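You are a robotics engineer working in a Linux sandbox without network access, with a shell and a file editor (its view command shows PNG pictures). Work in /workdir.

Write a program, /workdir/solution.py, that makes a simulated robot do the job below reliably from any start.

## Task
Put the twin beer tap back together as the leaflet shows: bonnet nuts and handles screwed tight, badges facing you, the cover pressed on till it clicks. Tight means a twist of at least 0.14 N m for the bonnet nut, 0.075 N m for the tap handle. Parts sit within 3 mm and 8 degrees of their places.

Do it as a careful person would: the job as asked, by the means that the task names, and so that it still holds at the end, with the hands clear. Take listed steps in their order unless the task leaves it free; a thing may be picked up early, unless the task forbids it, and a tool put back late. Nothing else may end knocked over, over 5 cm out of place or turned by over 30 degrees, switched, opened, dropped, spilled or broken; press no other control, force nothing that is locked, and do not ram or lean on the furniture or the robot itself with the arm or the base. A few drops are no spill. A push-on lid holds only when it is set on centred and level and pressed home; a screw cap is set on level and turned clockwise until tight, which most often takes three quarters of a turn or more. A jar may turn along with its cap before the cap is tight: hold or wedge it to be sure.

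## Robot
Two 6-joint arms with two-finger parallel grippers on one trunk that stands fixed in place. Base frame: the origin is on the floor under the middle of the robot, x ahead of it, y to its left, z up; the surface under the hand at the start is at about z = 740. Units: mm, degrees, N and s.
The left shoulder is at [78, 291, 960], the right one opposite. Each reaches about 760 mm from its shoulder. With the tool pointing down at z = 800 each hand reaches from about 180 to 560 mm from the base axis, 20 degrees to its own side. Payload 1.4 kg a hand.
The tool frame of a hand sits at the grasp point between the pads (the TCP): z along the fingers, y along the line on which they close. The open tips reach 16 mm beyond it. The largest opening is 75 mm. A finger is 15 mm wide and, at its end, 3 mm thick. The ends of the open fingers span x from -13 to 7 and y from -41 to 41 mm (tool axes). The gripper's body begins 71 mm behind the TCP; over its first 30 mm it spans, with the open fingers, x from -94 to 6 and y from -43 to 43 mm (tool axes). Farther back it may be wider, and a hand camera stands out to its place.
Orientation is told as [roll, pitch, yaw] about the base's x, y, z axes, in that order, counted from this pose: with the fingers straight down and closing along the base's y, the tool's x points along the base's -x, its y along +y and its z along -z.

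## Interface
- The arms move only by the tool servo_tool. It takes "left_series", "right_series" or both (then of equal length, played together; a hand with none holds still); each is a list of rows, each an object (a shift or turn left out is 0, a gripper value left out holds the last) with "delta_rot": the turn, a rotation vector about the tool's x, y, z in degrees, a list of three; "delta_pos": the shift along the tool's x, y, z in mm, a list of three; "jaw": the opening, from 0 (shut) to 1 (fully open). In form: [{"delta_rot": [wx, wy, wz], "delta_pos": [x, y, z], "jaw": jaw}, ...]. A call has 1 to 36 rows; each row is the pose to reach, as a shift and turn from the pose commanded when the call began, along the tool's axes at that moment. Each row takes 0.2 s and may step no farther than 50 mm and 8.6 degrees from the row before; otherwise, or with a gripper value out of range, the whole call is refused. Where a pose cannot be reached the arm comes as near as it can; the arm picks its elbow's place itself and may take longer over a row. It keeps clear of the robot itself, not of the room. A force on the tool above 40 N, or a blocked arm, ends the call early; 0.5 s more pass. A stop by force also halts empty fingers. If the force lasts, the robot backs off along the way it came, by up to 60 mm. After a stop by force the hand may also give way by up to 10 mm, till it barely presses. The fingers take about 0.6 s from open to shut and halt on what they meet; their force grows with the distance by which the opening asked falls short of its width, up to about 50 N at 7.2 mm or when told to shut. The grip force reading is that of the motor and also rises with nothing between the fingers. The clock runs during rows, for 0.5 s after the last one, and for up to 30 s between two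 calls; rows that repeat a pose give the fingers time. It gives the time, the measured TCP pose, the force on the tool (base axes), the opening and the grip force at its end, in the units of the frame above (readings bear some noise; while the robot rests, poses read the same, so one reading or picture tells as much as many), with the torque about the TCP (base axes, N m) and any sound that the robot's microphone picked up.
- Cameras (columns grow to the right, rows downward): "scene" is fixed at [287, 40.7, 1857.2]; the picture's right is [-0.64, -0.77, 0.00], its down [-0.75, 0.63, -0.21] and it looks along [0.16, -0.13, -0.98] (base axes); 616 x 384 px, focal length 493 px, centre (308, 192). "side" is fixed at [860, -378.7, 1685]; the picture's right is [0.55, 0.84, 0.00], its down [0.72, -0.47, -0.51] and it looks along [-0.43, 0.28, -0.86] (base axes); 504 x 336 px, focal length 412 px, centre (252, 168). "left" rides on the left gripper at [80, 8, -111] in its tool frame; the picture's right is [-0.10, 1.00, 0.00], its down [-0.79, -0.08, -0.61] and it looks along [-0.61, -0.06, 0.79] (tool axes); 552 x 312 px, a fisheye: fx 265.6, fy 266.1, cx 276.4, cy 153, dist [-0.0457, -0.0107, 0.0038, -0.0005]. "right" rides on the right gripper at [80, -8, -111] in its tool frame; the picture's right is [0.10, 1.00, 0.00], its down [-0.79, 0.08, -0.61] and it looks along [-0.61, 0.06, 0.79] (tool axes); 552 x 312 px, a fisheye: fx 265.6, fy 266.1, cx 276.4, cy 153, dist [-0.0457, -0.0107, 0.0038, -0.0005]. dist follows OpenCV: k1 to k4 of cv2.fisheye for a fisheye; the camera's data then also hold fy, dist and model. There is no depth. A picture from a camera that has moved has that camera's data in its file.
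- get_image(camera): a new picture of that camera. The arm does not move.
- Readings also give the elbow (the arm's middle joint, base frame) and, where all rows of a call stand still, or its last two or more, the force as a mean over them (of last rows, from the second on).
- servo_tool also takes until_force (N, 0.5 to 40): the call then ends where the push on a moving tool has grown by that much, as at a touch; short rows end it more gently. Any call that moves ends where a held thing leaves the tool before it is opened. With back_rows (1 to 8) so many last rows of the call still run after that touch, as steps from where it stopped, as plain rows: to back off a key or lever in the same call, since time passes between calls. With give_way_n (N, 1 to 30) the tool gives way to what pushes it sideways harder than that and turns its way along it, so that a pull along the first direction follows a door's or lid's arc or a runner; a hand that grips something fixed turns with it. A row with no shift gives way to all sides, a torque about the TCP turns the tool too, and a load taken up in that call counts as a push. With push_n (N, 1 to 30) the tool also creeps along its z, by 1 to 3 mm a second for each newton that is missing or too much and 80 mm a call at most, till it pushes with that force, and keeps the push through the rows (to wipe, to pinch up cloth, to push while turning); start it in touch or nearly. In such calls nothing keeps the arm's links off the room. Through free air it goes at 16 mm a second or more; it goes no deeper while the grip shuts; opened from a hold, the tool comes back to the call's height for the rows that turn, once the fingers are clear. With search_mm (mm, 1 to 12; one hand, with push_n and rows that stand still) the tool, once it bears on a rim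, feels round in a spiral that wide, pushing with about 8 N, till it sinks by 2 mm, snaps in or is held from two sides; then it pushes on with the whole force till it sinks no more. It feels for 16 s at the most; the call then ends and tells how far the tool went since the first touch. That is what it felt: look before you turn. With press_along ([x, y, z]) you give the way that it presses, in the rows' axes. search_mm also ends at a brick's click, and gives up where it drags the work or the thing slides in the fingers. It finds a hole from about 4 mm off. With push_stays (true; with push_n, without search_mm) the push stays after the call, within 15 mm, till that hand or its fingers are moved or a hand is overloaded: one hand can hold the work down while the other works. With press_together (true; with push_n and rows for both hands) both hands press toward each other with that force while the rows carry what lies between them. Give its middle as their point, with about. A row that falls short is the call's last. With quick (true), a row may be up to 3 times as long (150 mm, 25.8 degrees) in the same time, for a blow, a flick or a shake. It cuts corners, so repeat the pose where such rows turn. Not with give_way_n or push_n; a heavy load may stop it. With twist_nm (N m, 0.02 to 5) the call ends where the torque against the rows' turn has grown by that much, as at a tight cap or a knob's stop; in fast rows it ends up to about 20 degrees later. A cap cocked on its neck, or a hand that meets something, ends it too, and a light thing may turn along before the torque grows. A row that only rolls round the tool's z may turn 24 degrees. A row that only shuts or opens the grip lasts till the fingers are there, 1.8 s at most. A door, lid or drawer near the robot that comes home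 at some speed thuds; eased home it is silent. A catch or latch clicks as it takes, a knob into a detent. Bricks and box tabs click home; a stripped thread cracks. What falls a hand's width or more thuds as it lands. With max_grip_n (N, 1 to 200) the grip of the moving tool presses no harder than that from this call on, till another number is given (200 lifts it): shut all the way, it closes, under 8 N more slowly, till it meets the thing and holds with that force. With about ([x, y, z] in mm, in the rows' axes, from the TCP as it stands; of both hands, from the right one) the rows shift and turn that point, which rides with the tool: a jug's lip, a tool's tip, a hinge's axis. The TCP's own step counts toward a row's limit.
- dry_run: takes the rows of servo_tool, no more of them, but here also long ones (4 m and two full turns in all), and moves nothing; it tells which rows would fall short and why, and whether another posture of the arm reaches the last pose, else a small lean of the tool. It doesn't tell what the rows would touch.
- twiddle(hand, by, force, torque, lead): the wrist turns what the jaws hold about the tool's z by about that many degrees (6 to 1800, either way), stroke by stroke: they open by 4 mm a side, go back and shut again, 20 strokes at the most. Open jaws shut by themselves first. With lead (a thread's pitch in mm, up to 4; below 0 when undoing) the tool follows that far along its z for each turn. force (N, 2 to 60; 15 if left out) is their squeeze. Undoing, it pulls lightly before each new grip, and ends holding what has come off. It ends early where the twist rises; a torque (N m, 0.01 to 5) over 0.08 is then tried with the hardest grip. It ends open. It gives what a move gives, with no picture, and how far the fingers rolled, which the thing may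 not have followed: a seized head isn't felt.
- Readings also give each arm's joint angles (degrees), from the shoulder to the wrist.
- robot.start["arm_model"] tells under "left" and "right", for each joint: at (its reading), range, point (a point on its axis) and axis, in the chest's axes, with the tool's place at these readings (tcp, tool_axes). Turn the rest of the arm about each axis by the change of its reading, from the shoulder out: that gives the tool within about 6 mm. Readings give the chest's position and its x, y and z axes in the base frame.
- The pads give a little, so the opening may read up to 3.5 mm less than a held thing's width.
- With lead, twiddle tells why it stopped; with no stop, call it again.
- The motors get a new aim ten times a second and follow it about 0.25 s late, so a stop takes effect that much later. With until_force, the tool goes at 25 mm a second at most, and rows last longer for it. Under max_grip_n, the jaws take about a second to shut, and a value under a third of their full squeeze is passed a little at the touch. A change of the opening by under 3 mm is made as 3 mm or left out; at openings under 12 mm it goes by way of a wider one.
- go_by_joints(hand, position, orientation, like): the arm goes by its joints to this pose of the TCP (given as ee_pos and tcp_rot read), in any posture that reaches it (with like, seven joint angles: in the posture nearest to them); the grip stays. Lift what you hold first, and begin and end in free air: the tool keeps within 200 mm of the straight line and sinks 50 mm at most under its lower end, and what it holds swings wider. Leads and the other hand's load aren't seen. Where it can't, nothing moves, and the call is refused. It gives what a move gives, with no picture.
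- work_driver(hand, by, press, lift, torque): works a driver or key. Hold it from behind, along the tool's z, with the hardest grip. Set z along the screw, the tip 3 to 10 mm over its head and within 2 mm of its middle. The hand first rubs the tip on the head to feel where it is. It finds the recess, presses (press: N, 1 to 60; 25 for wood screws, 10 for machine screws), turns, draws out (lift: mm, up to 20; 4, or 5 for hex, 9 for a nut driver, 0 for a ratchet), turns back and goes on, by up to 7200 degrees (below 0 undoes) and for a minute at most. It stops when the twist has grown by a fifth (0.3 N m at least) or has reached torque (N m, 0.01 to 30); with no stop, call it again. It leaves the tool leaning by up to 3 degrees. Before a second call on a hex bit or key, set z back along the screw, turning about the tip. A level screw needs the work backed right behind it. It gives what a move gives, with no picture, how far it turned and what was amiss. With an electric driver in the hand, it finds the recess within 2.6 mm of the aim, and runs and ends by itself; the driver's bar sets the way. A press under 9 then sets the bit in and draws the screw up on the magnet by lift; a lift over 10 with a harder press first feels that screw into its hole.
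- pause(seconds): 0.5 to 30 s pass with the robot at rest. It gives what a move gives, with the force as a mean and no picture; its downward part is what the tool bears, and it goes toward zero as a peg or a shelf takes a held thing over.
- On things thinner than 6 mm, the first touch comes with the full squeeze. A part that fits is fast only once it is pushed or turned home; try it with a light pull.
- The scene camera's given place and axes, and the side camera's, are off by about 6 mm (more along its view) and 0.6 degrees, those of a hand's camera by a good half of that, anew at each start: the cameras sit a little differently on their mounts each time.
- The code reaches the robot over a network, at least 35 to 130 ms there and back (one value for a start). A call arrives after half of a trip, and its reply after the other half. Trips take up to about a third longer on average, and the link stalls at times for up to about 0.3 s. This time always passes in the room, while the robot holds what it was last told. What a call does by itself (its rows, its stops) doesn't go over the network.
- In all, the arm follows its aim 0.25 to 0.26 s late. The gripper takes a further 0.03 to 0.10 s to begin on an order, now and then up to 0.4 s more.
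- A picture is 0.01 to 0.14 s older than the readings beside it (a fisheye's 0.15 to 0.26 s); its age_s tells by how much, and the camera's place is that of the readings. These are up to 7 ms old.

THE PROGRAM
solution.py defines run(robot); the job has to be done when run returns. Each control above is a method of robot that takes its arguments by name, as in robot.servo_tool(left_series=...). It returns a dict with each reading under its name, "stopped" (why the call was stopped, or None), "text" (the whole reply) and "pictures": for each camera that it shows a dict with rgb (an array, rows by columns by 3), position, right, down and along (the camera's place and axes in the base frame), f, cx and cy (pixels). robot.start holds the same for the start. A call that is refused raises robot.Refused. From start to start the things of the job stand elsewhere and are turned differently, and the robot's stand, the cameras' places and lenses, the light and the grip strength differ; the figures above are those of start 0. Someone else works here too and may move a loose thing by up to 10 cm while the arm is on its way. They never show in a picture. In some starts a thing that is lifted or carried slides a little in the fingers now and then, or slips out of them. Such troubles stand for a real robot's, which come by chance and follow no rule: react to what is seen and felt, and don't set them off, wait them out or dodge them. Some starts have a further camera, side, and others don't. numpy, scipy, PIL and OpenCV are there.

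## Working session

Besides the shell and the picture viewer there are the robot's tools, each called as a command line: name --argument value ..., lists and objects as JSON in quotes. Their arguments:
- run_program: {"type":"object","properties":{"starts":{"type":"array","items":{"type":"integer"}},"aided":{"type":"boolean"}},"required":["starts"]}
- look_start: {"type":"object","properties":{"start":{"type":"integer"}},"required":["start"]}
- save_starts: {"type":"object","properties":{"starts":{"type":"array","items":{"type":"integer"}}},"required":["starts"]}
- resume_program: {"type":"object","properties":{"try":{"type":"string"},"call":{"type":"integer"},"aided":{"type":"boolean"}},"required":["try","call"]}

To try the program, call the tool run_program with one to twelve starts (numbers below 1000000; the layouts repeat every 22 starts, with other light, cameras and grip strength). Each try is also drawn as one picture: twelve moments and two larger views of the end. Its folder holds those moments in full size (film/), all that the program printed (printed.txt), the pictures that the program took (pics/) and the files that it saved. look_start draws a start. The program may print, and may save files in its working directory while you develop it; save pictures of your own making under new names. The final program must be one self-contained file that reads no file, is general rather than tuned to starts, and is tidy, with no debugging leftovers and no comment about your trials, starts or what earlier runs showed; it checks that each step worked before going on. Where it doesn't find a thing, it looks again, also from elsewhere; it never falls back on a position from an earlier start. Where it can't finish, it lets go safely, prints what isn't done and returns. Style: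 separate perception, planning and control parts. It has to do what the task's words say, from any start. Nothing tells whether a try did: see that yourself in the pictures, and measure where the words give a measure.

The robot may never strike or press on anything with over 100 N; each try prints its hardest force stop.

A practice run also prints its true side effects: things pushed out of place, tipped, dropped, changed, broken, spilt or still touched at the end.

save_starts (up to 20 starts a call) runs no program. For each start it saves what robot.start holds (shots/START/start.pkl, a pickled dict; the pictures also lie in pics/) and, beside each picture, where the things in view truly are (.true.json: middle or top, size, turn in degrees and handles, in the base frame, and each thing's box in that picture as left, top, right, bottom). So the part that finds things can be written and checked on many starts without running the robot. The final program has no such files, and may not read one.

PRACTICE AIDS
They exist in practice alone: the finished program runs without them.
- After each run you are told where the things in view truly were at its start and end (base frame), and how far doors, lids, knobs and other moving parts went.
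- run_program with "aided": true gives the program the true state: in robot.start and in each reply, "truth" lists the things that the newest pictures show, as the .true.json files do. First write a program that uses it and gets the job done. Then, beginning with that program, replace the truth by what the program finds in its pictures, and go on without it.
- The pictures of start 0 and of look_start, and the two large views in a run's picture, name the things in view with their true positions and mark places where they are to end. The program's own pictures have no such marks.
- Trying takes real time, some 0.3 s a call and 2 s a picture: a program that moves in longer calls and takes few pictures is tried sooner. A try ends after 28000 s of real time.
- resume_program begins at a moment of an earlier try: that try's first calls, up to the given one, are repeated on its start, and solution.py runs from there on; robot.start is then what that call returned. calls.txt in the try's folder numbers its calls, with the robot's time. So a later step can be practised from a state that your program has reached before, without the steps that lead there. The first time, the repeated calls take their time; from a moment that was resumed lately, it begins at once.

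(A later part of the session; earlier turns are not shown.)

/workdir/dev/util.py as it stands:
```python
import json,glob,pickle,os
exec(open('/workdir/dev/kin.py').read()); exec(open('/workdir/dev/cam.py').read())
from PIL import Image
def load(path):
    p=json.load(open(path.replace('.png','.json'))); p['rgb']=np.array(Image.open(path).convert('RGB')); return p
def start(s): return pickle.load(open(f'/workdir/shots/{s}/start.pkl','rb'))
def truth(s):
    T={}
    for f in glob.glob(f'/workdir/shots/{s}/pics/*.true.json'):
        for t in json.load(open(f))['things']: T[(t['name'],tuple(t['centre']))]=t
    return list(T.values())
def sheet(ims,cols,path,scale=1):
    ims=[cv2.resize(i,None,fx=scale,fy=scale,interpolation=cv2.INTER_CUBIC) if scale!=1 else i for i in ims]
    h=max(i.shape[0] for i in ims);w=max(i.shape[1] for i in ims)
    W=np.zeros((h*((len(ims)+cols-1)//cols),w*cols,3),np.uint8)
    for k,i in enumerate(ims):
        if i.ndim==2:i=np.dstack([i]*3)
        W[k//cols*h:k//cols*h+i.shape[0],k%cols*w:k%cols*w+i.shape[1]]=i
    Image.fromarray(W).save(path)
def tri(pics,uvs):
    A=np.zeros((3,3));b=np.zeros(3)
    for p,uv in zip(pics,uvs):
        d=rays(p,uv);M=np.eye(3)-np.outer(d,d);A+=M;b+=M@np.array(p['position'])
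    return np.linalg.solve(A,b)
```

```bash
cd /workdir; ls -la . src dev; wc -l src/* dev/*.py
```

```text
.:
total 48
drwxr-xr-x  9 agent agent 4096 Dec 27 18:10 .
drwxr-xr-x 22 root  root  4096 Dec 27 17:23 ..
drwxr-xr-x  2 agent agent 4096 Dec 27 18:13 dev
drwxr-xr-x  2 agent agent 4096 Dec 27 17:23 pics
drwxr-xr-x 10 agent agent 4096 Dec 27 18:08 runs
drwxr-xr-x 22 agent agent 4096 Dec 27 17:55 shots
-rw-r--r--  1 agent agent 6473 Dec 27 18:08 solution.py
drwxr-xr-x  2 agent agent 4096 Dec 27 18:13 src
drwxr-xr-x  3 agent agent 4096 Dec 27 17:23 start0
drwxr-xr-x  2 agent agent 4096 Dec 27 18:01 v

dev:
total 79980
drwxr-xr-x 2 agent agent     4096 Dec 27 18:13 .
drwxr-xr-x 9 agent agent     4096 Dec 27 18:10 ..
-rw-r--r-- 1 agent agent     1333 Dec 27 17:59 arm0.py
-rw-r--r-- 1 agent agent 74564219 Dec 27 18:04 cal_out.pkl
-rw-r--r-- 1 agent agent     1596 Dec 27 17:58 cam.py
-rw-r--r-- 1 agent agent     1204 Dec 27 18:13 col.py
-rw-r--r-- 1 agent agent     1100 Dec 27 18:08 e1.py
-rw-r--r-- 1 agent agent     2257 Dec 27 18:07 fing.pkl
-rw-r--r-- 1 agent agent     1672 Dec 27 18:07 fing.py
-rw-r--r-- 1 agent agent     3936 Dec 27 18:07 fing2.py
-rw-r--r-- 1 agent agent     4831 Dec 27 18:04 fit0.py
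-rw-r--r-- 1 agent agent     1342 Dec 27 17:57 fitkin.py
-rw-r--r-- 1 agent agent     2444 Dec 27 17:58 kin.py
-rw-r--r-- 1 agent agent     1096 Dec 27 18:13 lib.py
-rw-r--r-- 1 agent agent     2044 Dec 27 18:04 study.py
-rw-r--r-- 1 agent agent     1571 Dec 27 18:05 study2.py
-rw-r--r-- 1 agent agent     1491 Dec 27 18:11 tap.pkl
-rw-r--r-- 1 agent agent     1701 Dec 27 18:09 tap1.py
-rw-r--r-- 1 agent agent     4956 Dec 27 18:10 tap2.py
-rw-r--r-- 1 agent agent  7242391 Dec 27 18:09 tapviews.pkl
-rw-r--r-- 1 agent agent     1187 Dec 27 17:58 util.py

src:
total 36
drwxr-xr-x 2 agent agent  4096 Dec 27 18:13 .
drwxr-xr-x 9 agent agent  4096 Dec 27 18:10 ..
-rw-r--r-- 1 agent agent 11376 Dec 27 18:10 a_geometry.py
-rw-r--r-- 1 agent agent  3723 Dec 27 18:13 b_models.py
-rw-r--r-- 1 agent agent  9191 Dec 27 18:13 c_fit.py
  289 src/a_geometry.py
   75 src/b_models.py
  176 src/c_fit.py
   25 dev/arm0.py
   30 dev/cam.py
   18 dev/col.py
   21 dev/e1.py
   29 dev/fing.py
   67 dev/fing2.py
   86 dev/fit0.py
   27 dev/fitkin.py
   64 dev/kin.py
   18 dev/lib.py
   38 dev/study.py
   28 dev/study2.py
   23 dev/tap1.py
   63 dev/tap2.py
   24 dev/util.py
 1101 total
```

```bash
cd /workdir; cat src/a_geometry.py src/b_models.py src/c_fit.py dev/lib.py
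```

```text
import math

import cv2
import numpy as np
from scipy.spatial import ConvexHull
from scipy.spatial.transform import Rotation

# ----------------------------------------------------------------------------
# Geometry: frames, the arms' kinematics, solids
# ----------------------------------------------------------------------------

EX, EY, UP = np.eye(3)
TOOL_DOWN = np.diag([-1.0, 1.0, -1.0])
SIDES = ("left", "right")


def unit(v):
    v = np.asarray(v, float)
    return v / (np.linalg.norm(v, axis=-1, keepdims=True) + 1e-12)


def norm(v):
    return float(np.linalg.norm(v))


def cross(a, b):
    return np.array([a[1] * b[2] - a[2] * b[1], a[2] * b[0] - a[0] * b[2], a[0] * b[1] - a[1] * b[0]])


def rotation(vector):
    """The matrix of a rotation vector given in degrees."""
    return cv2.Rodrigues(np.radians(np.asarray(vector, float)))[0]


def turn_of(matrix):
    """The rotation vector, in degrees, of a matrix."""
    return np.degrees(Rotation.from_matrix(matrix).as_rotvec())


def rx(a):
    c, s = math.cos(math.radians(a)), math.sin(math.radians(a))
    return np.array([[1, 0, 0], [0, c, -s], [0, s, c]])


def ry(a):
    c, s = math.cos(math.radians(a)), math.sin(math.radians(a))
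    return np.array([[c, 0, s], [0, 1, 0], [-s, 0, c]])


def rz(a):
    c, s = math.cos(math.radians(a)), math.sin(math.radians(a))
    return np.array([[c, -s, 0], [s, c, 0], [0, 0, 1]])


def wrap(a):
    return (a + 180.0) % 360.0 - 180.0


def heading(v):
    return math.degrees(math.atan2(v[1], v[0]))


def angle(a, b):
    return math.degrees(math.acos(max(-1.0, min(1.0, float(unit(a) @ unit(b))))))


def swing(a, b):
    """The shortest rotation that takes direction a to direction b."""
    axis = cross(unit(a), unit(b))
    if norm(axis) < 1e-6:
        axis = cross(a, EX if abs(unit(a)[0]) < 0.7 else EY)
    return rotation(unit(axis) * angle(a, b))


class Pose:
    """A place p and an orientation R; `a @ b` chains poses, `a(points)` maps points."""

    __slots__ = ("p", "R")

    def __init__(self, p=(0, 0, 0), R=np.eye(3)):
        self.p, self.R = np.array(p, float), R

    def __matmul__(self, other):
        return Pose(self.p + self.R @ other.p, self.R @ other.R)

    def __call__(self, points):
        return np.asarray(points, float) @ self.R.T + self.p

    @property
    def inv(self):
        return Pose(-self.R.T @ self.p, self.R.T)

    @property
    def axis(self):
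        return self.R[:, 2]

    def shifted(self, shift):
        return Pose(self.p + shift, self.R)

    def turned(self, R, about=None):
        about = self.p if about is None else about
        return Pose(about + R @ (self.p - about), R @ self.R)

    def toward(self, other, share):
        return Pose(self.p + share * (other.p - self.p), rotation(share * turn_of(other.R @ self.R.T)) @ self.R)


def leaning(yaw, lean):
    """Tool orientation that faces `yaw` and leans forward by `lean` from straight down."""
    return rz(yaw) @ ry(-lean) @ TOOL_DOWN


UPPER_ARM, FOREARM, FOREARM_BEND, WRIST, HAND, CRANK = 264.0, 252.25, 13.75, 73.8, 166.4, 44.0
JOINT_LOW = np.array([-148.0, -88.0, 20.0, -88.0, 2.0, -118.0])
JOINT_HIGH = np.array([173.0, 118.0, 175.0, 88.0, 178.0, 118.0])


def sign_of(side):
    return 1.0 if side == "left" else -1.0


def shoulder(side):
    return np.array([60.0, 300.0 * sign_of(side), 960.0])


def arm_chain(q, side):
    """The tool's pose and the points shoulder, elbow, wrist pitch, wrist yaw at joint angles q."""
    s = sign_of(side)
    H = rz(-s * q[0])
    pitch = q[1] + q[2] + q[3]
    points = [shoulder(side) + 20.0 * H[:, 0]]
    for length, a in ((UPPER_ARM, q[1]), (FOREARM, q[1] + q[2] - FOREARM_BEND), (WRIST, pitch)):
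        points.append(points[-1] + length * (math.sin(math.radians(a)) * H[:, 0] + math.cos(math.radians(a)) * UP))
    R = H @ ry(pitch - 180) @ rx(s * (q[4] - 90)) @ TOOL_DOWN @ rz(-s * q[5])
    return Pose(points[-1] + HAND * R[:, 2] + CRANK * R[:, 0], R), np.array(points)


def forward(q, side):
    return arm_chain(q, side)[0]


def inverse(pose, side):
    """Joint angles for a tool pose, or None if it is farther than the arm is long."""
    s = sign_of(side)
    w = pose.p - HAND * pose.R[:, 2] - CRANK * pose.R[:, 0] - shoulder(side)
    yaw = heading(w)
    M = rz(-yaw) @ pose.R
    pitch = math.atan2(M[0, 2], M[2, 2]) % (2 * math.pi)
    c, n = math.cos(pitch), math.sin(pitch)
    roll = math.atan2(n * M[2, 1] - c * M[0, 1], c * M[0, 0] - n * M[2, 0])
    out, up = math.hypot(w[0], w[1]) - 20.0 - WRIST * n, w[2] - WRIST * c
    cos_elbow = (out * out + up * up - UPPER_ARM ** 2 - FOREARM ** 2) / (2 * UPPER_ARM * FOREARM)
    if abs(cos_elbow) > 1:
        return None
    elbow = math.acos(cos_elbow)
    lift = math.atan2(out, up) - math.atan2(FOREARM * math.sin(elbow), UPPER_ARM + FOREARM * cos_elbow)
    sideways = math.asin(max(-1.0, min(1.0, M[1, 2])))
    q = np.degrees([0.0, lift, elbow, pitch - lift - elbow, s * sideways, -s * roll])
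    return q + [-s * yaw, 0, FOREARM_BEND, -FOREARM_BEND, 90, 0]


def joint_room(q):
    """Degrees left to the nearest joint limit."""
    return -99.0 if q is None else float(min((q - JOINT_LOW).min(), (JOINT_HIGH - q).min()))


def hull_planes(points):
    planes = ConvexHull(points).equations
    return planes[np.unique(planes.round(4), axis=0, return_index=True)[1]]


def circle(count):
    a = np.arange(count) * 2 * np.pi / count
    return np.stack([np.cos(a), np.sin(a), 0 * a], 1)


def line_points(a, b, step):
    count = max(1, round(norm(b - a) / step))
    return a + ((np.arange(count) + 0.5) / count)[:, None] * (b - a), np.tile(unit(b - a), (count, 1))


class Box:
    """A box between two corners; its edges show in pictures unless step is None."""

    def __init__(self, low, high, step=4.0, solid=True, top_only=False):
        low, high = np.minimum(low, high).astype(float), np.maximum(low, high).astype(float)
        corners = np.array([[x, y, z] for x in (low[0], high[0]) for y in (low[1], high[1]) for z in (low[2], high[2])])
        self.solids = [hull_planes(corners)] if solid else []
        lines = [line_points(corners[i], corners[i | bit], step) for i in range(8) for bit in (1, 2, 4)
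                 if step and not i & bit and (i & 1 or not top_only)]
        self.lines = [np.concatenate(part) for part in zip(*lines)] if lines else [np.zeros((0, 3))] * 2

    def edges(self, eye):
        return self.lines


class Turned:
    """A turned solid. The profile's (radius, height) points run from the foot outward and up to the top."""

    def __init__(self, profile, pose=Pose(), step=2.5, smooth=(), solid=True):
        self.profile, self.pose, self.step = np.array(profile, float), pose, step
        self.runs = np.diff(self.profile, axis=0)
        self.normals = unit(self.runs[:, ::-1] * [1, -1])
        self.solids = []
        if solid:
            rising = np.flatnonzero(self.runs[:, 1] > 0)
            for group in np.split(rising, np.flatnonzero(np.diff(rising) > 1) + 1):
                levels = self.profile[group[0]:group[-1] + 2]
                self.solids.append(hull_planes(pose(np.concatenate([circle(12) * r + z * UP for r, z in levels]))))
        rings = [(k, circle(max(12, round(2 * np.pi * self.profile[k, 0] / step))))
                 for k in range(1, len(self.profile) - 1)] if step else []
        self.index = np.concatenate([np.full(len(ring), k) for k, ring in rings] or [np.zeros(0, int)])
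        self.outward = np.concatenate([ring for _, ring in rings] or [np.zeros((0, 3))])
        self.points = self.outward * self.profile[self.index, :1] + self.profile[self.index, 1:] * UP
        self.sharp = ~np.isin(self.index, smooth)

    def edges(self, eye):
        """Points and tangents of the creases and the outline as seen from `eye`."""
        if not self.step:
            return self.points, self.points
        eye = self.pose.inv(eye)
        sight = eye - self.points
        sight = np.stack([(sight * self.outward).sum(1), sight[:, 2]], 1)
        below = (sight * self.normals[self.index - 1]).sum(1) > 0
        above = (sight * self.normals[self.index]).sum(1) > 0
        keep = (below != above) | (below & above & self.sharp)
        points, tangents = [self.points[keep]], [self.outward[keep][:, [1, 0, 2]] * [-1, 1, 0]]
        distance, bearing = math.hypot(eye[0], eye[1]) + 1e-9, math.atan2(eye[1], eye[0])
        for start, run, (nr, nz) in zip(self.profile, self.runs, self.normals):
            graze = (nr * start[0] - nz * (eye[2] - start[1])) / (nr * distance) if nr > 0.2 else 2.0
            if abs(graze) < 1 and norm(run) > 0.6 * self.step:
                for a in (bearing + math.acos(graze), bearing - math.acos(graze)):
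                    plane = np.array([[math.cos(a), math.sin(a), 0], [0, 0, 1]])
                    line = line_points(start @ plane, (start + run) @ plane, self.step)
                    points.append(line[0])
                    tangents.append(line[1])
        return self.pose(np.concatenate(points)), np.concatenate(tangents) @ self.pose.R.T


def rod(radius, low, high, pose=Pose(), **options):
    return Turned([(0, low), (radius, low), (radius, high), (0, high)], pose, **options)


class Solids:
    """A set of convex solids, each given by its planes."""

    def __init__(self, solids):
        self.list = list(solids)
        self.planes = np.concatenate(self.list or [np.array([[0, 0, 1, 1e6]])]).astype(np.float32)
        self.starts = np.cumsum([0] + [len(s) for s in self.list[:-1]])

    def distance(self, points):
        """For each point, no more than its distance to the nearest solid; negative inside."""
        heights = self.planes[:, :3] @ np.asarray(points, np.float32).T + self.planes[:, 3:]
        return np.maximum.reduceat(heights, self.starts, axis=0).min(0)

    def hide(self, points, eye, shrink=0.3):
        """Which points cannot be seen from `eye`."""
        at_point = self.planes[:, :3] @ np.asarray(points, np.float32).T + self.planes[:, 3:] + shrink
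        at_eye = (self.planes[:, :3] @ np.asarray(eye, np.float32) + self.planes[:, 3] + shrink)[:, None]
        crossing = at_point / (at_point - at_eye + 1e-9)
        enter = np.where(at_point > 0, np.where(at_eye > 0, 2.0, crossing), 0.0)
        leave = np.where(at_eye > 0, crossing, 1.0)
        enter = np.maximum.reduceat(enter, self.starts, axis=0)
        return (enter < np.minimum(np.minimum.reduceat(leave, self.starts, axis=0), 1.0)).any(0)


class Shape:
    """A rigid thing made of boxes and turned solids."""

    def __init__(self, *pieces):
        self.pieces = pieces
        self.solids = [solid for piece in pieces for solid in piece.solids]
        self.body = Solids(self.solids)

    def edges(self, pose, eye):
        """The edge points and tangents, in the shape's own frame, that it does not hide itself."""
        eye = pose.inv(eye)
        points, tangents = (np.concatenate(part) for part in zip(*(piece.edges(eye) for piece in self.pieces)))
        seen = ~self.body.hide(points, eye)
        return points[seen], tangents[seen]

    def at(self, pose):
        """The planes of its solids when it has this pose."""
        moved = []
        for planes in self.solids:
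            normals = planes[:, :3] @ pose.R.T
            moved.append(np.column_stack([normals, planes[:, 3] - normals @ pose.p]))
        return moved


# ----------------------------------------------------------------------------
# Models: the tap, the boards, the parts and the hands (mm)
# ----------------------------------------------------------------------------

TABLE, PLATE_TOP, BOARD_TOP = 740.0, 6.0, 10.0
NECK_X, TAP_Y, NECK_TOP, BOSS_TOP, SOCKET_TOP = -76.0, 70.0, 98.0, 102.0, 102.0


def on_table(x, y, yaw):
    return Pose((x, y, TABLE), rz(yaw))


def tap_shape():
    """The bare tap. Its frame lies on the table under the brass boss; the spouts point along -x."""
    pieces = [Box((-56, -110, 0), (40, 110, PLATE_TOP), 6, top_only=True),
              Turned([(0, -105), (19.5, -105), (22, -102.5), (22, 102.5), (19.5, 105), (0, 105)],
                     Pose((0, 0, 62), rx(90)), 5, smooth=(1, 4)),
              Turned([(20.3, 77), (20.3, 94), (17, 94)]),
              Turned([(17, 94), (17, BOSS_TOP), (0, BOSS_TOP)], step=2)]
    for s in (1, -1):
        y = s * TAP_Y
        barrel, neck = Pose((0, y, 62), ry(90)), Pose((NECK_X, y, 0))
        pieces += [Box((-22, s * 29, PLATE_TOP), (22, s * 43, 47)),
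                   Box((-8, y - 12, 62), (8, y + 12, SOCKET_TOP), 2.5),
                   Box((-3, y - 7.5, SOCKET_TOP - 1), (3, y + 7.5, SOCKET_TOP), 2, solid=False, top_only=True),
                   rod(16.3, -40, -10, barrel, step=4), rod(12, -103, -10, barrel, step=4),
                   rod(6.5, -128, -100, barrel, step=None), rod(6.5, 13, 60, Pose((-129.5, y, 0)), step=None),
                   Turned([(11.5, 62), (11.5, 87.5), (0, 87.5)], neck, smooth=(1,)),
                   Turned([(11.5, 87.5), (12.8, 87.5), (12.8, NECK_TOP), (9.7, NECK_TOP), (9.7, 94)], neck, 2)]
    return Shape(*pieces)


def board_shape(s):
    """A parts board; s is 1 for the one on the left. The blocks stand on the far side, +x."""
    return Shape(Box((-75, -115, 0), (75, 115, BOARD_TOP), 7), Box((27, -14, BOARD_TOP), (53, 14, 38)),
                 Box((33.5, -75 * s - 15, BOARD_TOP), (46.5, -75 * s + 15, 26)),
                 rod(3, BOARD_TOP, 20, Pose((40, 75 * s, 0)), step=None))


TAP = tap_shape()
BOARDS = {"left": board_shape(1), "right": board_shape(-1)}

FINGER_TIP = 16.3
FINGER_BACK = np.array([[5.9, 3.3, 16.3], [6.0, 3.9, 10.4], [6.2, 5.3, 2.4], [6.3, 6.5, -5.6], [6.5, 8.1, -13.6],
                        [6.7, 12.1, -23.6], [6.9, 16.0, -33.6], [7.1, 19.9, -43.6]])
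FINGER_SLOPE = np.array([[-6.2, -0.4, 10.4], [-15.5, 0.0, 2.4], [-24.8, 0.5, -8.6], [-37.4, 1.3, -23.6],
                         [-50.2, 2.0, -38.6]])
FINGER_LEVELS = np.array([[16.3, -4.0, 6.0, 3.3], [2.4, -15.5, 6.2, 5.3], [-13.6, -29.0, 6.5, 8.1],
                          [-43.6, -55.0, 7.0, 20.0], [-71.0, -85.0, 7.0, 25.0]])


def finger_outline(width):
    """Edge points and tangents of both fingers that show in the hand's own camera."""
    lines = []
    for chain in (FINGER_BACK, FINGER_SLOPE, np.array([[5.9, 0.0, FINGER_TIP], [5.9, 3.0, FINGER_TIP]])):
        for s in (1, -1):
            corners = (chain + [0, width / 2, 0]) * [1, s, 1]
            lines += [line_points(a, b, min(2.0, norm(b - a) / 3)) for a, b in zip(corners, corners[1:])]
    return [np.concatenate(part) for part in zip(*lines)]


def finger_corners(level, width, s):
    z, slope, back, thick = level
    return [(x, s * (width / 2 + y), z) for x, y in ((slope, 0), (back, 0), (back, thick), (slope, 0.6 * thick))]


def hand_solids(width):
    """The fingers and the palm in the tool frame."""
    solids = Box((-94, -50, -101), (8, 50, -69)).solids
    for s in (1, -1):
        for a, b in zip(FINGER_LEVELS, FINGER_LEVELS[1:]):
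            solids.append(hull_planes(np.array(finger_corners(a, width, s) + finger_corners(b, width, s))))
    return solids


# ----------------------------------------------------------------------------
# Perception: pictures, and fitting the edges of a model to them
# ----------------------------------------------------------------------------

def look_up(image, uv):
    """Values of an image at pixel positions of any shape; zero outside it."""
    flat = np.ascontiguousarray(uv, np.float32).reshape(-1, 2)
    rows = np.resize(flat, (-(-len(flat) // 256) or 1, 256, 2)) if len(flat) else np.zeros((1, 256, 2), np.float32)
    found = cv2.remap(image, rows, None, cv2.INTER_LINEAR, borderMode=cv2.BORDER_CONSTANT)
    return found.reshape((-1,) + image.shape[2:])[:len(flat)].reshape(uv.shape[:-1] + image.shape[2:])


class Picture:
    """A picture with its lens and the best known pose of its camera."""

    def __init__(self, data):
        self.rgb = np.asarray(data["rgb"])[..., :3]
        self.focal = np.array([data["f"], data.get("fy", data["f"])], float)
        self.middle = np.array([data["cx"], data["cy"]], float)
        self.dist = list(data["dist"]) if data.get("model") == "fisheye" else None
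        left, _, right = np.linalg.svd(np.array([data["right"], data["down"], data["along"]], float).T)
        self.camera = Pose(data["position"], left @ right)
        self.tool = self.side = None
        self.free = np.zeros(self.rgb.shape[:2], np.float32)
        self.free[2:-2, 2:-2] = 1
        if self.dist:
            v, u = np.mgrid[:self.rgb.shape[0], :self.rgb.shape[1]]
            self.free[np.hypot(u - self.middle[0], v - self.middle[1]) > self.focal[0]] = 0
        self.smooth = cv2.GaussianBlur(self.rgb.astype(np.float32), (0, 0), 0.7)
        red, green, blue = cv2.split(self.smooth)
        light = (red + green + blue) / 3
        level = cv2.GaussianBlur(light, (0, 0), 4)[..., None] + 20
        layers = np.dstack([0.7 * light, 1.6 * (red - green), 1.2 * (blue - green)])
        self.slope_u = cv2.Sobel(layers, cv2.CV_32F, 1, 0) / (8 * level)
        self.slope_v = cv2.Sobel(layers, cv2.CV_32F, 0, 1) / (8 * level)

    def _bend(self, t):
        k, t2 = self.dist, t * t
        return 1 + t2 * (k[0] + t2 * (k[1] + t2 * (k[2] + t2 * k[3])))

    def lens(self, points):
        """Pixels of points given in the camera's frame."""
        if self.dist:
            off = np.hypot(points[..., 0], points[..., 1]) + 1e-9
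            t = np.minimum(np.arctan2(off, points[..., 2]), 1.6)
            scale = t * self._bend(t) / off
        else:
            scale = 1 / np.maximum(points[..., 2], 1.0)
        return self.middle + self.focal * points[..., :2] * scale[..., None]

    def pixels(self, points):
        return self.lens(self.camera.inv(points))

    def rays(self, uv):
        flat = (np.asarray(uv, float) - self.middle) / self.focal
        depth = np.ones(flat.shape[:-1])
        if self.dist:
            t = off = np.minimum(np.linalg.norm(flat, axis=-1), 1.3) + 1e-9
            for _ in range(8):
                t = off / self._bend(t)
            depth = off / np.tan(t)
        return unit(np.concatenate([flat, depth[..., None]], -1)) @ self.camera.R.T

    def at_height(self, uv, z):
        rays = self.rays(uv)
        return self.camera.p + rays * ((z - self.camera.p[2]) / np.minimum(rays[..., 2], -0.02))[..., None]

    def scale_at(self, point):
        """Pixels per millimetre at a point."""
        return self.focal[0] / norm(point - self.camera.p)

    def cover(self, points, margin):
        """Marks the outline round these points as hidden."""
        hull = cv2.convexHull(np.clip(self.pixels(points), -2000, 3000).round().astype(np.int32))
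        cv2.fillConvexPoly(self.free, hull, 0)
        cv2.polylines(self.free, [hull], True, 0, 2 * margin + 1)

    def edge_strength(self, uv, normals):
        """How clearly the picture has an edge at these pixels that runs across these normals."""
        du, dv = look_up(self.slope_u, uv), look_up(self.slope_v, uv)
        nu, nv = normals[..., :1].astype(np.float32), normals[..., 1:].astype(np.float32)
        across, along = du * nu + dv * nv, dv * nu - du * nv
        return np.maximum(np.sqrt((across * across).sum(-1)) - 0.7 * np.sqrt((along * along).sum(-1)), 0)


class Outline:
    """Edge points of one thing in one picture, linearised about the thing's pose in the camera's frame."""

    def __init__(self, picture, points, tangents, pose, weight=1.0, free=None):
        self.picture, self.pose = picture, pose
        seen = pose(points)
        uv = picture.lens(seen)
        keep = look_up(picture.free if free is None else free, uv) > 0.9
        seen, self.uv = seen[keep], uv[keep]
        slope = np.stack([picture.lens(seen + 0.01 * axis) - self.uv for axis in np.eye(3)], -1) / 0.01
        along = np.einsum("nij,nj->ni", slope, tangents[keep] @ pose.R.T)
        self.normals = unit(along[:, ::-1] * [1, -1])
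        shift = np.einsum("ni,nij->nj", self.normals, slope)
        self.jacobian = np.hstack([shift, np.radians(np.cross(seen - pose.p, shift))])
        self.weight = np.minimum(np.linalg.norm(along, axis=1) / 1.2, 1.0) * weight

    def profiles(self, reach, step):
        offsets = np.arange(-reach, reach + 1e-6, step)
        uv = self.uv[:, None] + offsets[None, :, None] * self.normals[:, None]
        return offsets, self.picture.edge_strength(uv, self.normals[:, None])

    def edges_near(self, reach):
        """Offsets along the normals, and how likely an edge lies at each (zero except at peaks)."""
        offsets, strength = self.profiles(reach, 0.5)
        before, here, after = strength[:, :-2], strength[:, 1:-1], strength[:, 2:]
        peak = (here > before) & (here >= after)
        fine = 0.25 * (after - before) / np.maximum(2 * here - before - after, 1e-6)
        return offsets[1:-1] + np.where(peak, fine, 0), np.where(peak, here ** 2 / (here ** 2 + 0.04 ** 2), 0)


def twist_between(a, b):
    spin = b.R @ a.R.T
    return np.r_[b.p - a.p, np.degrees([spin[2, 1] - spin[1, 2], spin[0, 2] - spin[2, 0], spin[1, 0] - spin[0, 1]]) / 2]


def fit_edges(poses_of, outlines_of, mean, information, spreads, start=None, search=0):
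    """Finds the state at which model edges lie on picture edges, under a Gaussian prior.

    poses_of(x) gives each thing's pose in its camera's frame and outlines_of(x, poses) their Outlines.
    The spreads (pixels) narrow from round to round; `search` is the reach of a random search before them.
    Returns the state, its information matrix and, for each outline, (its weight on edges, its whole weight).
    """
    x = np.array(mean if start is None else start, float)
    posterior, support = information, []
    random = np.random.default_rng(0)
    for spread in ([None] if search else []) + list(spreads):
        poses = poses_of(x)
        outlines = outlines_of(x, poses)
        nudged = [poses_of(x + 1e-3 * axis) for axis in np.eye(len(x))]
        J = np.concatenate([o.jacobian @ np.array([twist_between(poses[i], n[i]) for n in nudged]).T * 1e3
                            for i, o in enumerate(outlines)])
        weight = np.concatenate([o.weight for o in outlines])
        if len(J) < 8:
            return x, information, [(0.0, 0.0)] * len(outlines)
        if spread is None:
            strength = np.concatenate([o.profiles(search, 1.0)[1] for o in outlines])
            thin = slice(None, None, len(J) // 500 + 1)
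            strength = (np.minimum(strength, 0.08) * weight[:, None])[thin].astype(np.float32)
            centre, root = mean - x, np.linalg.cholesky(np.linalg.inv(information))
            for blur, shrink in ((3.0, 1.2), (2.2, 0.5), (1.5, 0.25), (1.0, 0.12)):
                tries = centre + shrink * random.standard_normal((3000, len(x))) @ root.T
                index = np.clip(tries @ J[thin].T + search + 0.5, 0, 2 * search).astype(np.int32)
                scores = cv2.GaussianBlur(strength, (13, 1), blur)[np.arange(len(strength)), index].sum(1)
                centre = tries[np.argmax(scores)]
            x = x + centre
            continue
        offsets, likely = (np.concatenate(part) for part in zip(*(o.edges_near(2.5 * spread + 1) for o in outlines)))
        step = np.zeros(len(x))
        for _ in range(6):
            share = likely * np.exp(-0.5 * ((offsets - (J @ step)[:, None]) / spread) ** 2)
            total = share.sum(1)
            found = total / (total + 0.15)
            pull = found * weight / spread ** 2 / 3
            posterior = information + J.T @ (J * pull[:, None])
            target = (share * offsets).sum(1) / (total + 1e-9)
            step = np.linalg.solve(posterior, J.T @ (pull * target) + information @ (mean - x))
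        x = x + step
        ends = np.cumsum([len(o.uv) for o in outlines])[:-1]
        support = [(float(a @ b), float(b.sum())) for a, b in zip(np.split(np.minimum(total, 1), ends), np.split(weight, ends))]
    return x, posterior, support


def information_of(*deviations):
    return np.diag(1.0 / np.concatenate([np.atleast_1d(d) for d in deviations]).astype(float) ** 2)


def nudged_pose(pose, x):
    """The pose shifted by x[:3] and turned about its own origin by x[3:6]."""
    return Pose(pose.p + x[:3], rotation(x[3:6]) @ pose.R)
import os
os.environ['OMP_NUM_THREADS']='1';os.environ['OPENBLAS_NUM_THREADS']='1'
import json,glob,pickle,time,sys
from PIL import Image
for _f in sorted(glob.glob('/workdir/src/[a-y]_*.py')): exec(compile(open(_f).read(),_f,'exec'))
np.set_printoptions(suppress=True,linewidth=200,precision=2)
_u=open('/workdir/dev/util.py').read();exec(_u[_u.index('def load'):_u.index('def tri')])
def zoom(pic,uv=None,box=None,k=3,col=(255,0,255),gamma=1):
    im=pic.rgb if gamma==1 else (255*(pic.rgb/255)**gamma).astype(np.uint8)
    x0,y0,x1,y1=[int(v) for v in box] if box is not None else (0,0,im.shape[1],im.shape[0])
    M=np.array([[k,0,-x0*k+(k-1)/2],[0,k,-y0*k+(k-1)/2]],float)
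    im=cv2.warpAffine(im,M,(int((x1-x0)*k),int((y1-y0)*k)),flags=cv2.INTER_CUBIC)
    if uv is not None:
        for U,c in (uv if isinstance(uv,list) else [(uv,col)]):
            for a in U@M[:,:2].T+M[:,2]:
                if abs(a).max()<1e4: cv2.circle(im,tuple(np.round(a).astype(int)),1 if k>=3 else 0,c,-1)
    return im
def label(im,t): cv2.putText(im,str(t),(3,13),0,.45,(255,255,0),1,cv2.LINE_AA);return im
```

```bash
cd /workdir; cat dev/util.py dev/arm0.py dev/e1.py dev/col.py; cat dev/fing2.py | head -70; cat start0/pics/000_scene.true.json 2>/dev/null | head -c 1500; ls start0/pics shots/0 shots/0/pics runs/007_start0
```

```text
import json,glob,pickle,os
exec(open('/workdir/dev/kin.py').read()); exec(open('/workdir/dev/cam.py').read())
from PIL import Image
def load(path):
    p=json.load(open(path.replace('.png','.json'))); p['rgb']=np.array(Image.open(path).convert('RGB')); return p
def start(s): return pickle.load(open(f'/workdir/shots/{s}/start.pkl','rb'))
def truth(s):
    T={}
    for f in glob.glob(f'/workdir/shots/{s}/pics/*.true.json'):
        for t in json.load(open(f))['things']: T[(t['name'],tuple(t['centre']))]=t
    return list(T.values())
def sheet(ims,cols,path,scale=1):
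    ims=[cv2.resize(i,None,fx=scale,fy=scale,interpolation=cv2.INTER_CUBIC) if scale!=1 else i for i in ims]
    h=max(i.shape[0] for i in ims);w=max(i.shape[1] for i in ims)
    W=np.zeros((h*((len(ims)+cols-1)//cols),w*cols,3),np.uint8)
    for k,i in enumerate(ims):
        if i.ndim==2:i=np.dstack([i]*3)
        W[k//cols*h:k//cols*h+i.shape[0],k%cols*w:k%cols*w+i.shape[1]]=i
    Image.fromarray(W).save(path)
def tri(pics,uvs):
    A=np.zeros((3,3));b=np.zeros(3)
    for p,uv in zip(pics,uvs):
        d=rays(p,uv);M=np.eye(3)-np.outer(d,d);A+=M;b+=M@np.array(p['position'])
    return np.linalg.solve(A,b)
import time
class Arm:
    def __init__(s, robot, side):
        s.r=robot; s.side=side; s.o=robot.start
        s.p=np.array(robot.start[side+'_ee_pos'],float); s.R=from_rpy(robot.start[side+'_tcp_rot'])
    def meas(s):
        return np.array(s.o[s.side+'_ee_pos'],float), from_rpy(s.o[s.side+'_tcp_rot'])
    def go(s,p,R=None,jaw=None,step=35,hold=1,say=True,**kw):
        p=np.array(p,float); R=s.R if R is None else R
        if margin(p,R,s.side)<0: print('UNREACHABLE',p); return None
        dp=s.R.T@(p-s.p); dr=rvec(s.R.T@R)
        n=max(1,int(np.ceil(max(np.linalg.norm(dp)/step,np.linalg.norm(dr)/7))))
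        rows=[dict(delta_pos=list(dp*(i+1)/n),delta_rot=list(dr*(i+1)/n)) for i in range(n)]
        if jaw is not None: rows[0]['jaw']=jaw
        rows+=[rows[-1]]*hold
        s.o=o=s.r.servo_tool(**{s.side+'_series':rows},**kw)
        s.p=p;s.R=R
        mp,mR=s.meas()
        if say: print('GO',p.round(1),'err',(mp-p).round(1),rvec(mR@R.T).round(1),'F',o[s.side+'_ft_force'],'w',o[s.side+'_grip_width'],o['stopped'],s.extra())
        return o
    def extra(s):
        return [l for l in s.o['text'].split('\n') if not l.startswith(('left_','right_','time','chest','left joints','right joints'))]
    def pic(s,cam=None):
        cam=cam or s.side
        return s.r.get_image(camera=cam)['pictures'][cam]
import pickle
def look(A,target,yaw,lean,dist=150,up=12,D=None):
    R=tool_R(yaw,lean)
    sg=sgn(A.side)
    d=np.array([-.61,-.06*sg,.79]); dn=np.array([-.79,-.08*sg,-.61])
    d=d*np.cos(np.radians(up))-dn*np.sin(np.radians(up))
    p=np.array(target)-R@(np.array([80,8*sg,-111])+dist*d)
    if margin(p,R,A.side)>1:
        A.go(p,R,say=False,hold=2); D.append((A.side,A.o[A.side+'_joint angles'],A.meas(),A.pic(),None,(p,R)))
def run(robot):
    D=[]
    L=Arm(robot,'left');B=Arm(robot,'right')
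    B.go((200,-500,1000),tool_R(-30,0),say=False)
    for A,sg in((L,1),(B,-1)):
        tg=np.array([540,-70,840])
        A.go((400,-70+sg*150,980),tool_R(-30*sg,20),say=False)
        for yaw,lean,dist,dy in((0,20,230,30),(0,40,240,30),(0,58,260,30),(-35,55,250,50),(-35,30,200,50),(-70,40,230,60),(-90,25,230,60),(-90,10,230,60),(-30,12,200,60),(0,10,200,70),(30,20,200,70)):
            look(A,tg+[0,sg*dy,0],yaw*sg,lean,dist,16,D)
        A.go((400,-70+sg*150,980),tool_R(-30*sg,20),say=False)
        A.go((200,500*sg,1000),tool_R(30*sg,0),say=False)
    pickle.dump(D,open('cal.pkl','wb'))
from lib import *
import collections
ims=[];pts=collections.defaultdict(list)
def feats(pic):
    L=np.log(pic.smooth+8);a=L[...,0]-L[...,1];b=L[...,2]-L[...,1];l=L.mean(2)
    g=np.stack(np.meshgrid(np.arange(250,700,6.),np.arange(-450,450,6.),[740.]),-1).reshape(-1,3);uv=pic.pixels(g);uv=uv[look_up(pic.free,uv)>.9]
    F=np.dstack([a,b,l]);v=look_up(F,uv);v=v[v[:,0]<np.percentile(v[:,0],30)+.04];return F,np.median(v,0)
for s in range(20):
    d=start(s)
    for c in('scene','side','left','right'):
        pic=Picture(d['pictures'][c]);F,m=feats(pic);pts['mat'].append(m)
        for t in json.load(open(f'../shots/{s}/pics/000_{c}.true.json'))['things']:
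            x0,y0,x1,y1=t['box'];v=(F[y0:y1,x0:x1]-m).reshape(-1,3)
            if len(v)<30:continue
            n=t['name'];k=max(3,len(v)//5)
            key={'seat ring':-v[:,2],'friction ring':-v[:,0],'beer badge':v[:,1],'water badge':-v[:,1],'manifold cover':v[:,2]-2*v[:,0],'tap handle':v[:,2]-2*v[:,0]*(v[:,0]<.4),'parts board':-v[:,0],'bonnet nut':-v[:,2]}.get(n)
            if key is not None:pts[n].append(np.median(v[np.argsort(key)[:k]],0))
for k,v in pts.items():print(k.ljust(16),len(v),*np.percentile(v,[3,50,97],axis=0).T)
from fing import *
from scipy.optimize import least_squares
from scipy.sparse import lil_matrix
cams=[];pics=[]
def nominal(side):
    sg=sgn(side); 
    M=np.array([[-.1*sg,1,0],[-.79,-.08*sg,-.61],[-.61,-.06*sg,.79]]).T
    return None
C0,Rc0=np.mean([mount(d)[0] for d in D[:5]],0),mount(D[0])[1]
Cs=[];Rs=[]
for s in range(20):
    d=start(s);Cm,Rm=mount(('', 'left',d['pictures']['left'],d));Cs.append(Cm);Rs.append(Rm)
C0=np.mean(Cs,0);Rc0=Rot.from_matrix(Rs).mean().as_matrix();print(C0,np.std(Cs,0),Rc0.round(4))
def nom(side):
    if side=='left':return C0,Rc0
    M=np.diag([1,-1,1.]);return M@C0,M@Rc0@np.diag([-1,1,1.])
for s in range(20):
    for side in('left','right'):
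        cams.append(side);pics.append((len(cams)-1,start(s)['pictures'][side],75.))
for i in(0,1,2,5,6,7): pics.append((int(i>4),D[i][2],D[i][3][D[i][1]+'_grip_width']))
G=[prep(p[1]) for p in pics]
ZO=np.array([0,6,14,22,30,40,50,60.]);ZS=np.array([2,6,14,25,40,55.])
# x_straight, z_tip, y_tip, taper, outer y at knots, sloped x at knots, x slope
m0=np.r_[8,9.5,0,.03,[1.8,3,4.5,6.5,8.5,13,17,21],[-1,-5,-12,-22,-36,-50],0]
def model(m,w):
    xs,zt,y0,tp=m[:4];P=[];T=[]
    for sg in(1,-1):
        for V,st in((np.stack([xs+m[18]*ZO,m[4:12],zt-ZO],1),[1]*7),(np.stack([m[12:18],y0+tp*ZS,zt-ZS],1),[1]*5),(np.array([[xs,y0+tp*8,zt-8],[xs+m[18]*62,y0+tp*62,zt-62]]),[3]),(np.array([[xs,y0+.2,zt],[xs,m[4]-.2,zt]]),[.5])):
            V=(V+[0,w/2,0])*[1,sg,1]
            for a,b,k in zip(V[:-1],V[1:],st):
                n=int(4*k);s=(np.arange(n)+.5)/n;P.append(a+s[:,None]*(b-a));T.append(np.tile(unit(b-a),(n,1)))
    return np.concatenate(P),np.concatenate(T)
def pose(i,x):
    C,R=nom(cams[i]);return C+x[:3],rotv(x[3:])@R
X=np.zeros((len(cams),6));m=m0.copy()
g=np.stack(np.meshgrid(*[np.arange(-10,10.1,1.)]*3),-1).reshape(-1,3)
for k in range(40):
    i,pic,w=pics[k];P,T=model(m,w);u,n=normals(pic,P,T,pose(i,X[i]))
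    S=np.arange(-60,60.1,1.);E=cv2.GaussianBlur(np.minimum(profiles(G[k],u,n,S),.06),(5,1),1.2)
    d=np.stack([((project(pic,P[None]-g[j:j+500,None],pose(i,X[i]))-u)*n).sum(-1) for j in range(0,len(g),500) if j+500<=len(g)]).reshape(-1,len(P))
    X[i,:3]=g[np.argmax(E[np.arange(len(P))[None],np.clip(np.round(d).astype(int)+60,0,120)].sum(1))]
for s in(2.5,2,1.5,1,1,.8,.8):
    obs=[]
    for k,(i,pic,w) in enumerate(pics):
        P,T=model(m,w);u,n=normals(pic,P,T,pose(i,X[i]));S=np.arange(-3*s-1,3*s+1.01,.25)
        E=np.minimum(profiles(G[k],u,n,S),.25)**2*np.exp(-.5*(S/s/1.5)**2);tot=E.sum(1)*.25/s
        obs.append((u+n*((E*S).sum(1)/(E.sum(1)+1e-12))[:,None],n,np.sqrt(tot/(tot+.002))*(3 if k>=40 else 1)))
    def res(z):
        mm=z[:19];XX=z[19:].reshape(-1,6);M={w:model(mm,w)[0] for w in set(p[2] for p in pics)}
        return np.concatenate([((project(pic,M[w],pose(i,XX[i]))-o[0])*o[1]).sum(1)*o[2] for (i,pic,w),o in zip(pics,obs)]+[(XX/[3.5,3.5,3.5,.25,.25,.25]).ravel(),(mm-m0)/5])
    N=len(obs[0][0]);Sp=lil_matrix((N*len(pics)+X.size+19,19+X.size));Sp[:,:19]=1
    for k,(i,_,_) in enumerate(pics):Sp[k*N:(k+1)*N,19+6*i:25+6*i]=1
    for j in range(X.size):Sp[N*len(pics)+j,19+j]=1
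    from scipy.optimize._numdiff import approx_derivative
    z=np.r_[m,X.ravel()]
    for it in range(2):
        r=res(z);J=approx_derivative(res,z,sparsity=Sp,method='2-point',abs_step=1e-4).toarray();w=1/np.sqrt(1+(r/.7)**2);w[N*len(pics):]=1
        z=z-np.linalg.solve(J.T@(J*w[:,None]),J.T@(w*r))
    m=z[:19];X=z[19:].reshape(-1,6);print(s,np.median(np.abs(r)),m)
print(X.mean(0),X.std(0));print(X[[0,1,6,7,26,27]])
pickle.dump((m,X),open('fing.pkl','wb'))
ims=[]
for k in(0,42,7,13):
    i,pic,w=pics[k];im=cv2.resize((255*(pic['rgb']/255)**.6).astype(np.uint8),None,fx=3,fy=3,interpolation=cv2.INTER_CUBIC)
    for a in (project(pic,model(m,w)[0],pose(i,X[i]))+.5)*3-.5:cv2.circle(im,tuple(np.round(a).astype(int)),1,(255,0,255),-1)
    ims.append(im[280:750,400:1300])
sheet(ims,2,'../v/a.png')
runs/007_start0:
cal.pkl
calls.txt
film
film.png
pics
printed.txt
solution.py

shots/0:
pics
start.pkl

shots/0/pics:
000_left.json
000_left.png
000_left.true.json
000_right.json
000_right.png
000_right.true.json
000_scene.json
000_scene.png
000_scene.true.json
000_side.json
000_side.png
000_side.true.json

start0/pics:
000_left.json
000_left.png
000_right.json
000_right.png
000_scene.json
000_scene.png
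000_side.json
000_side.png
```

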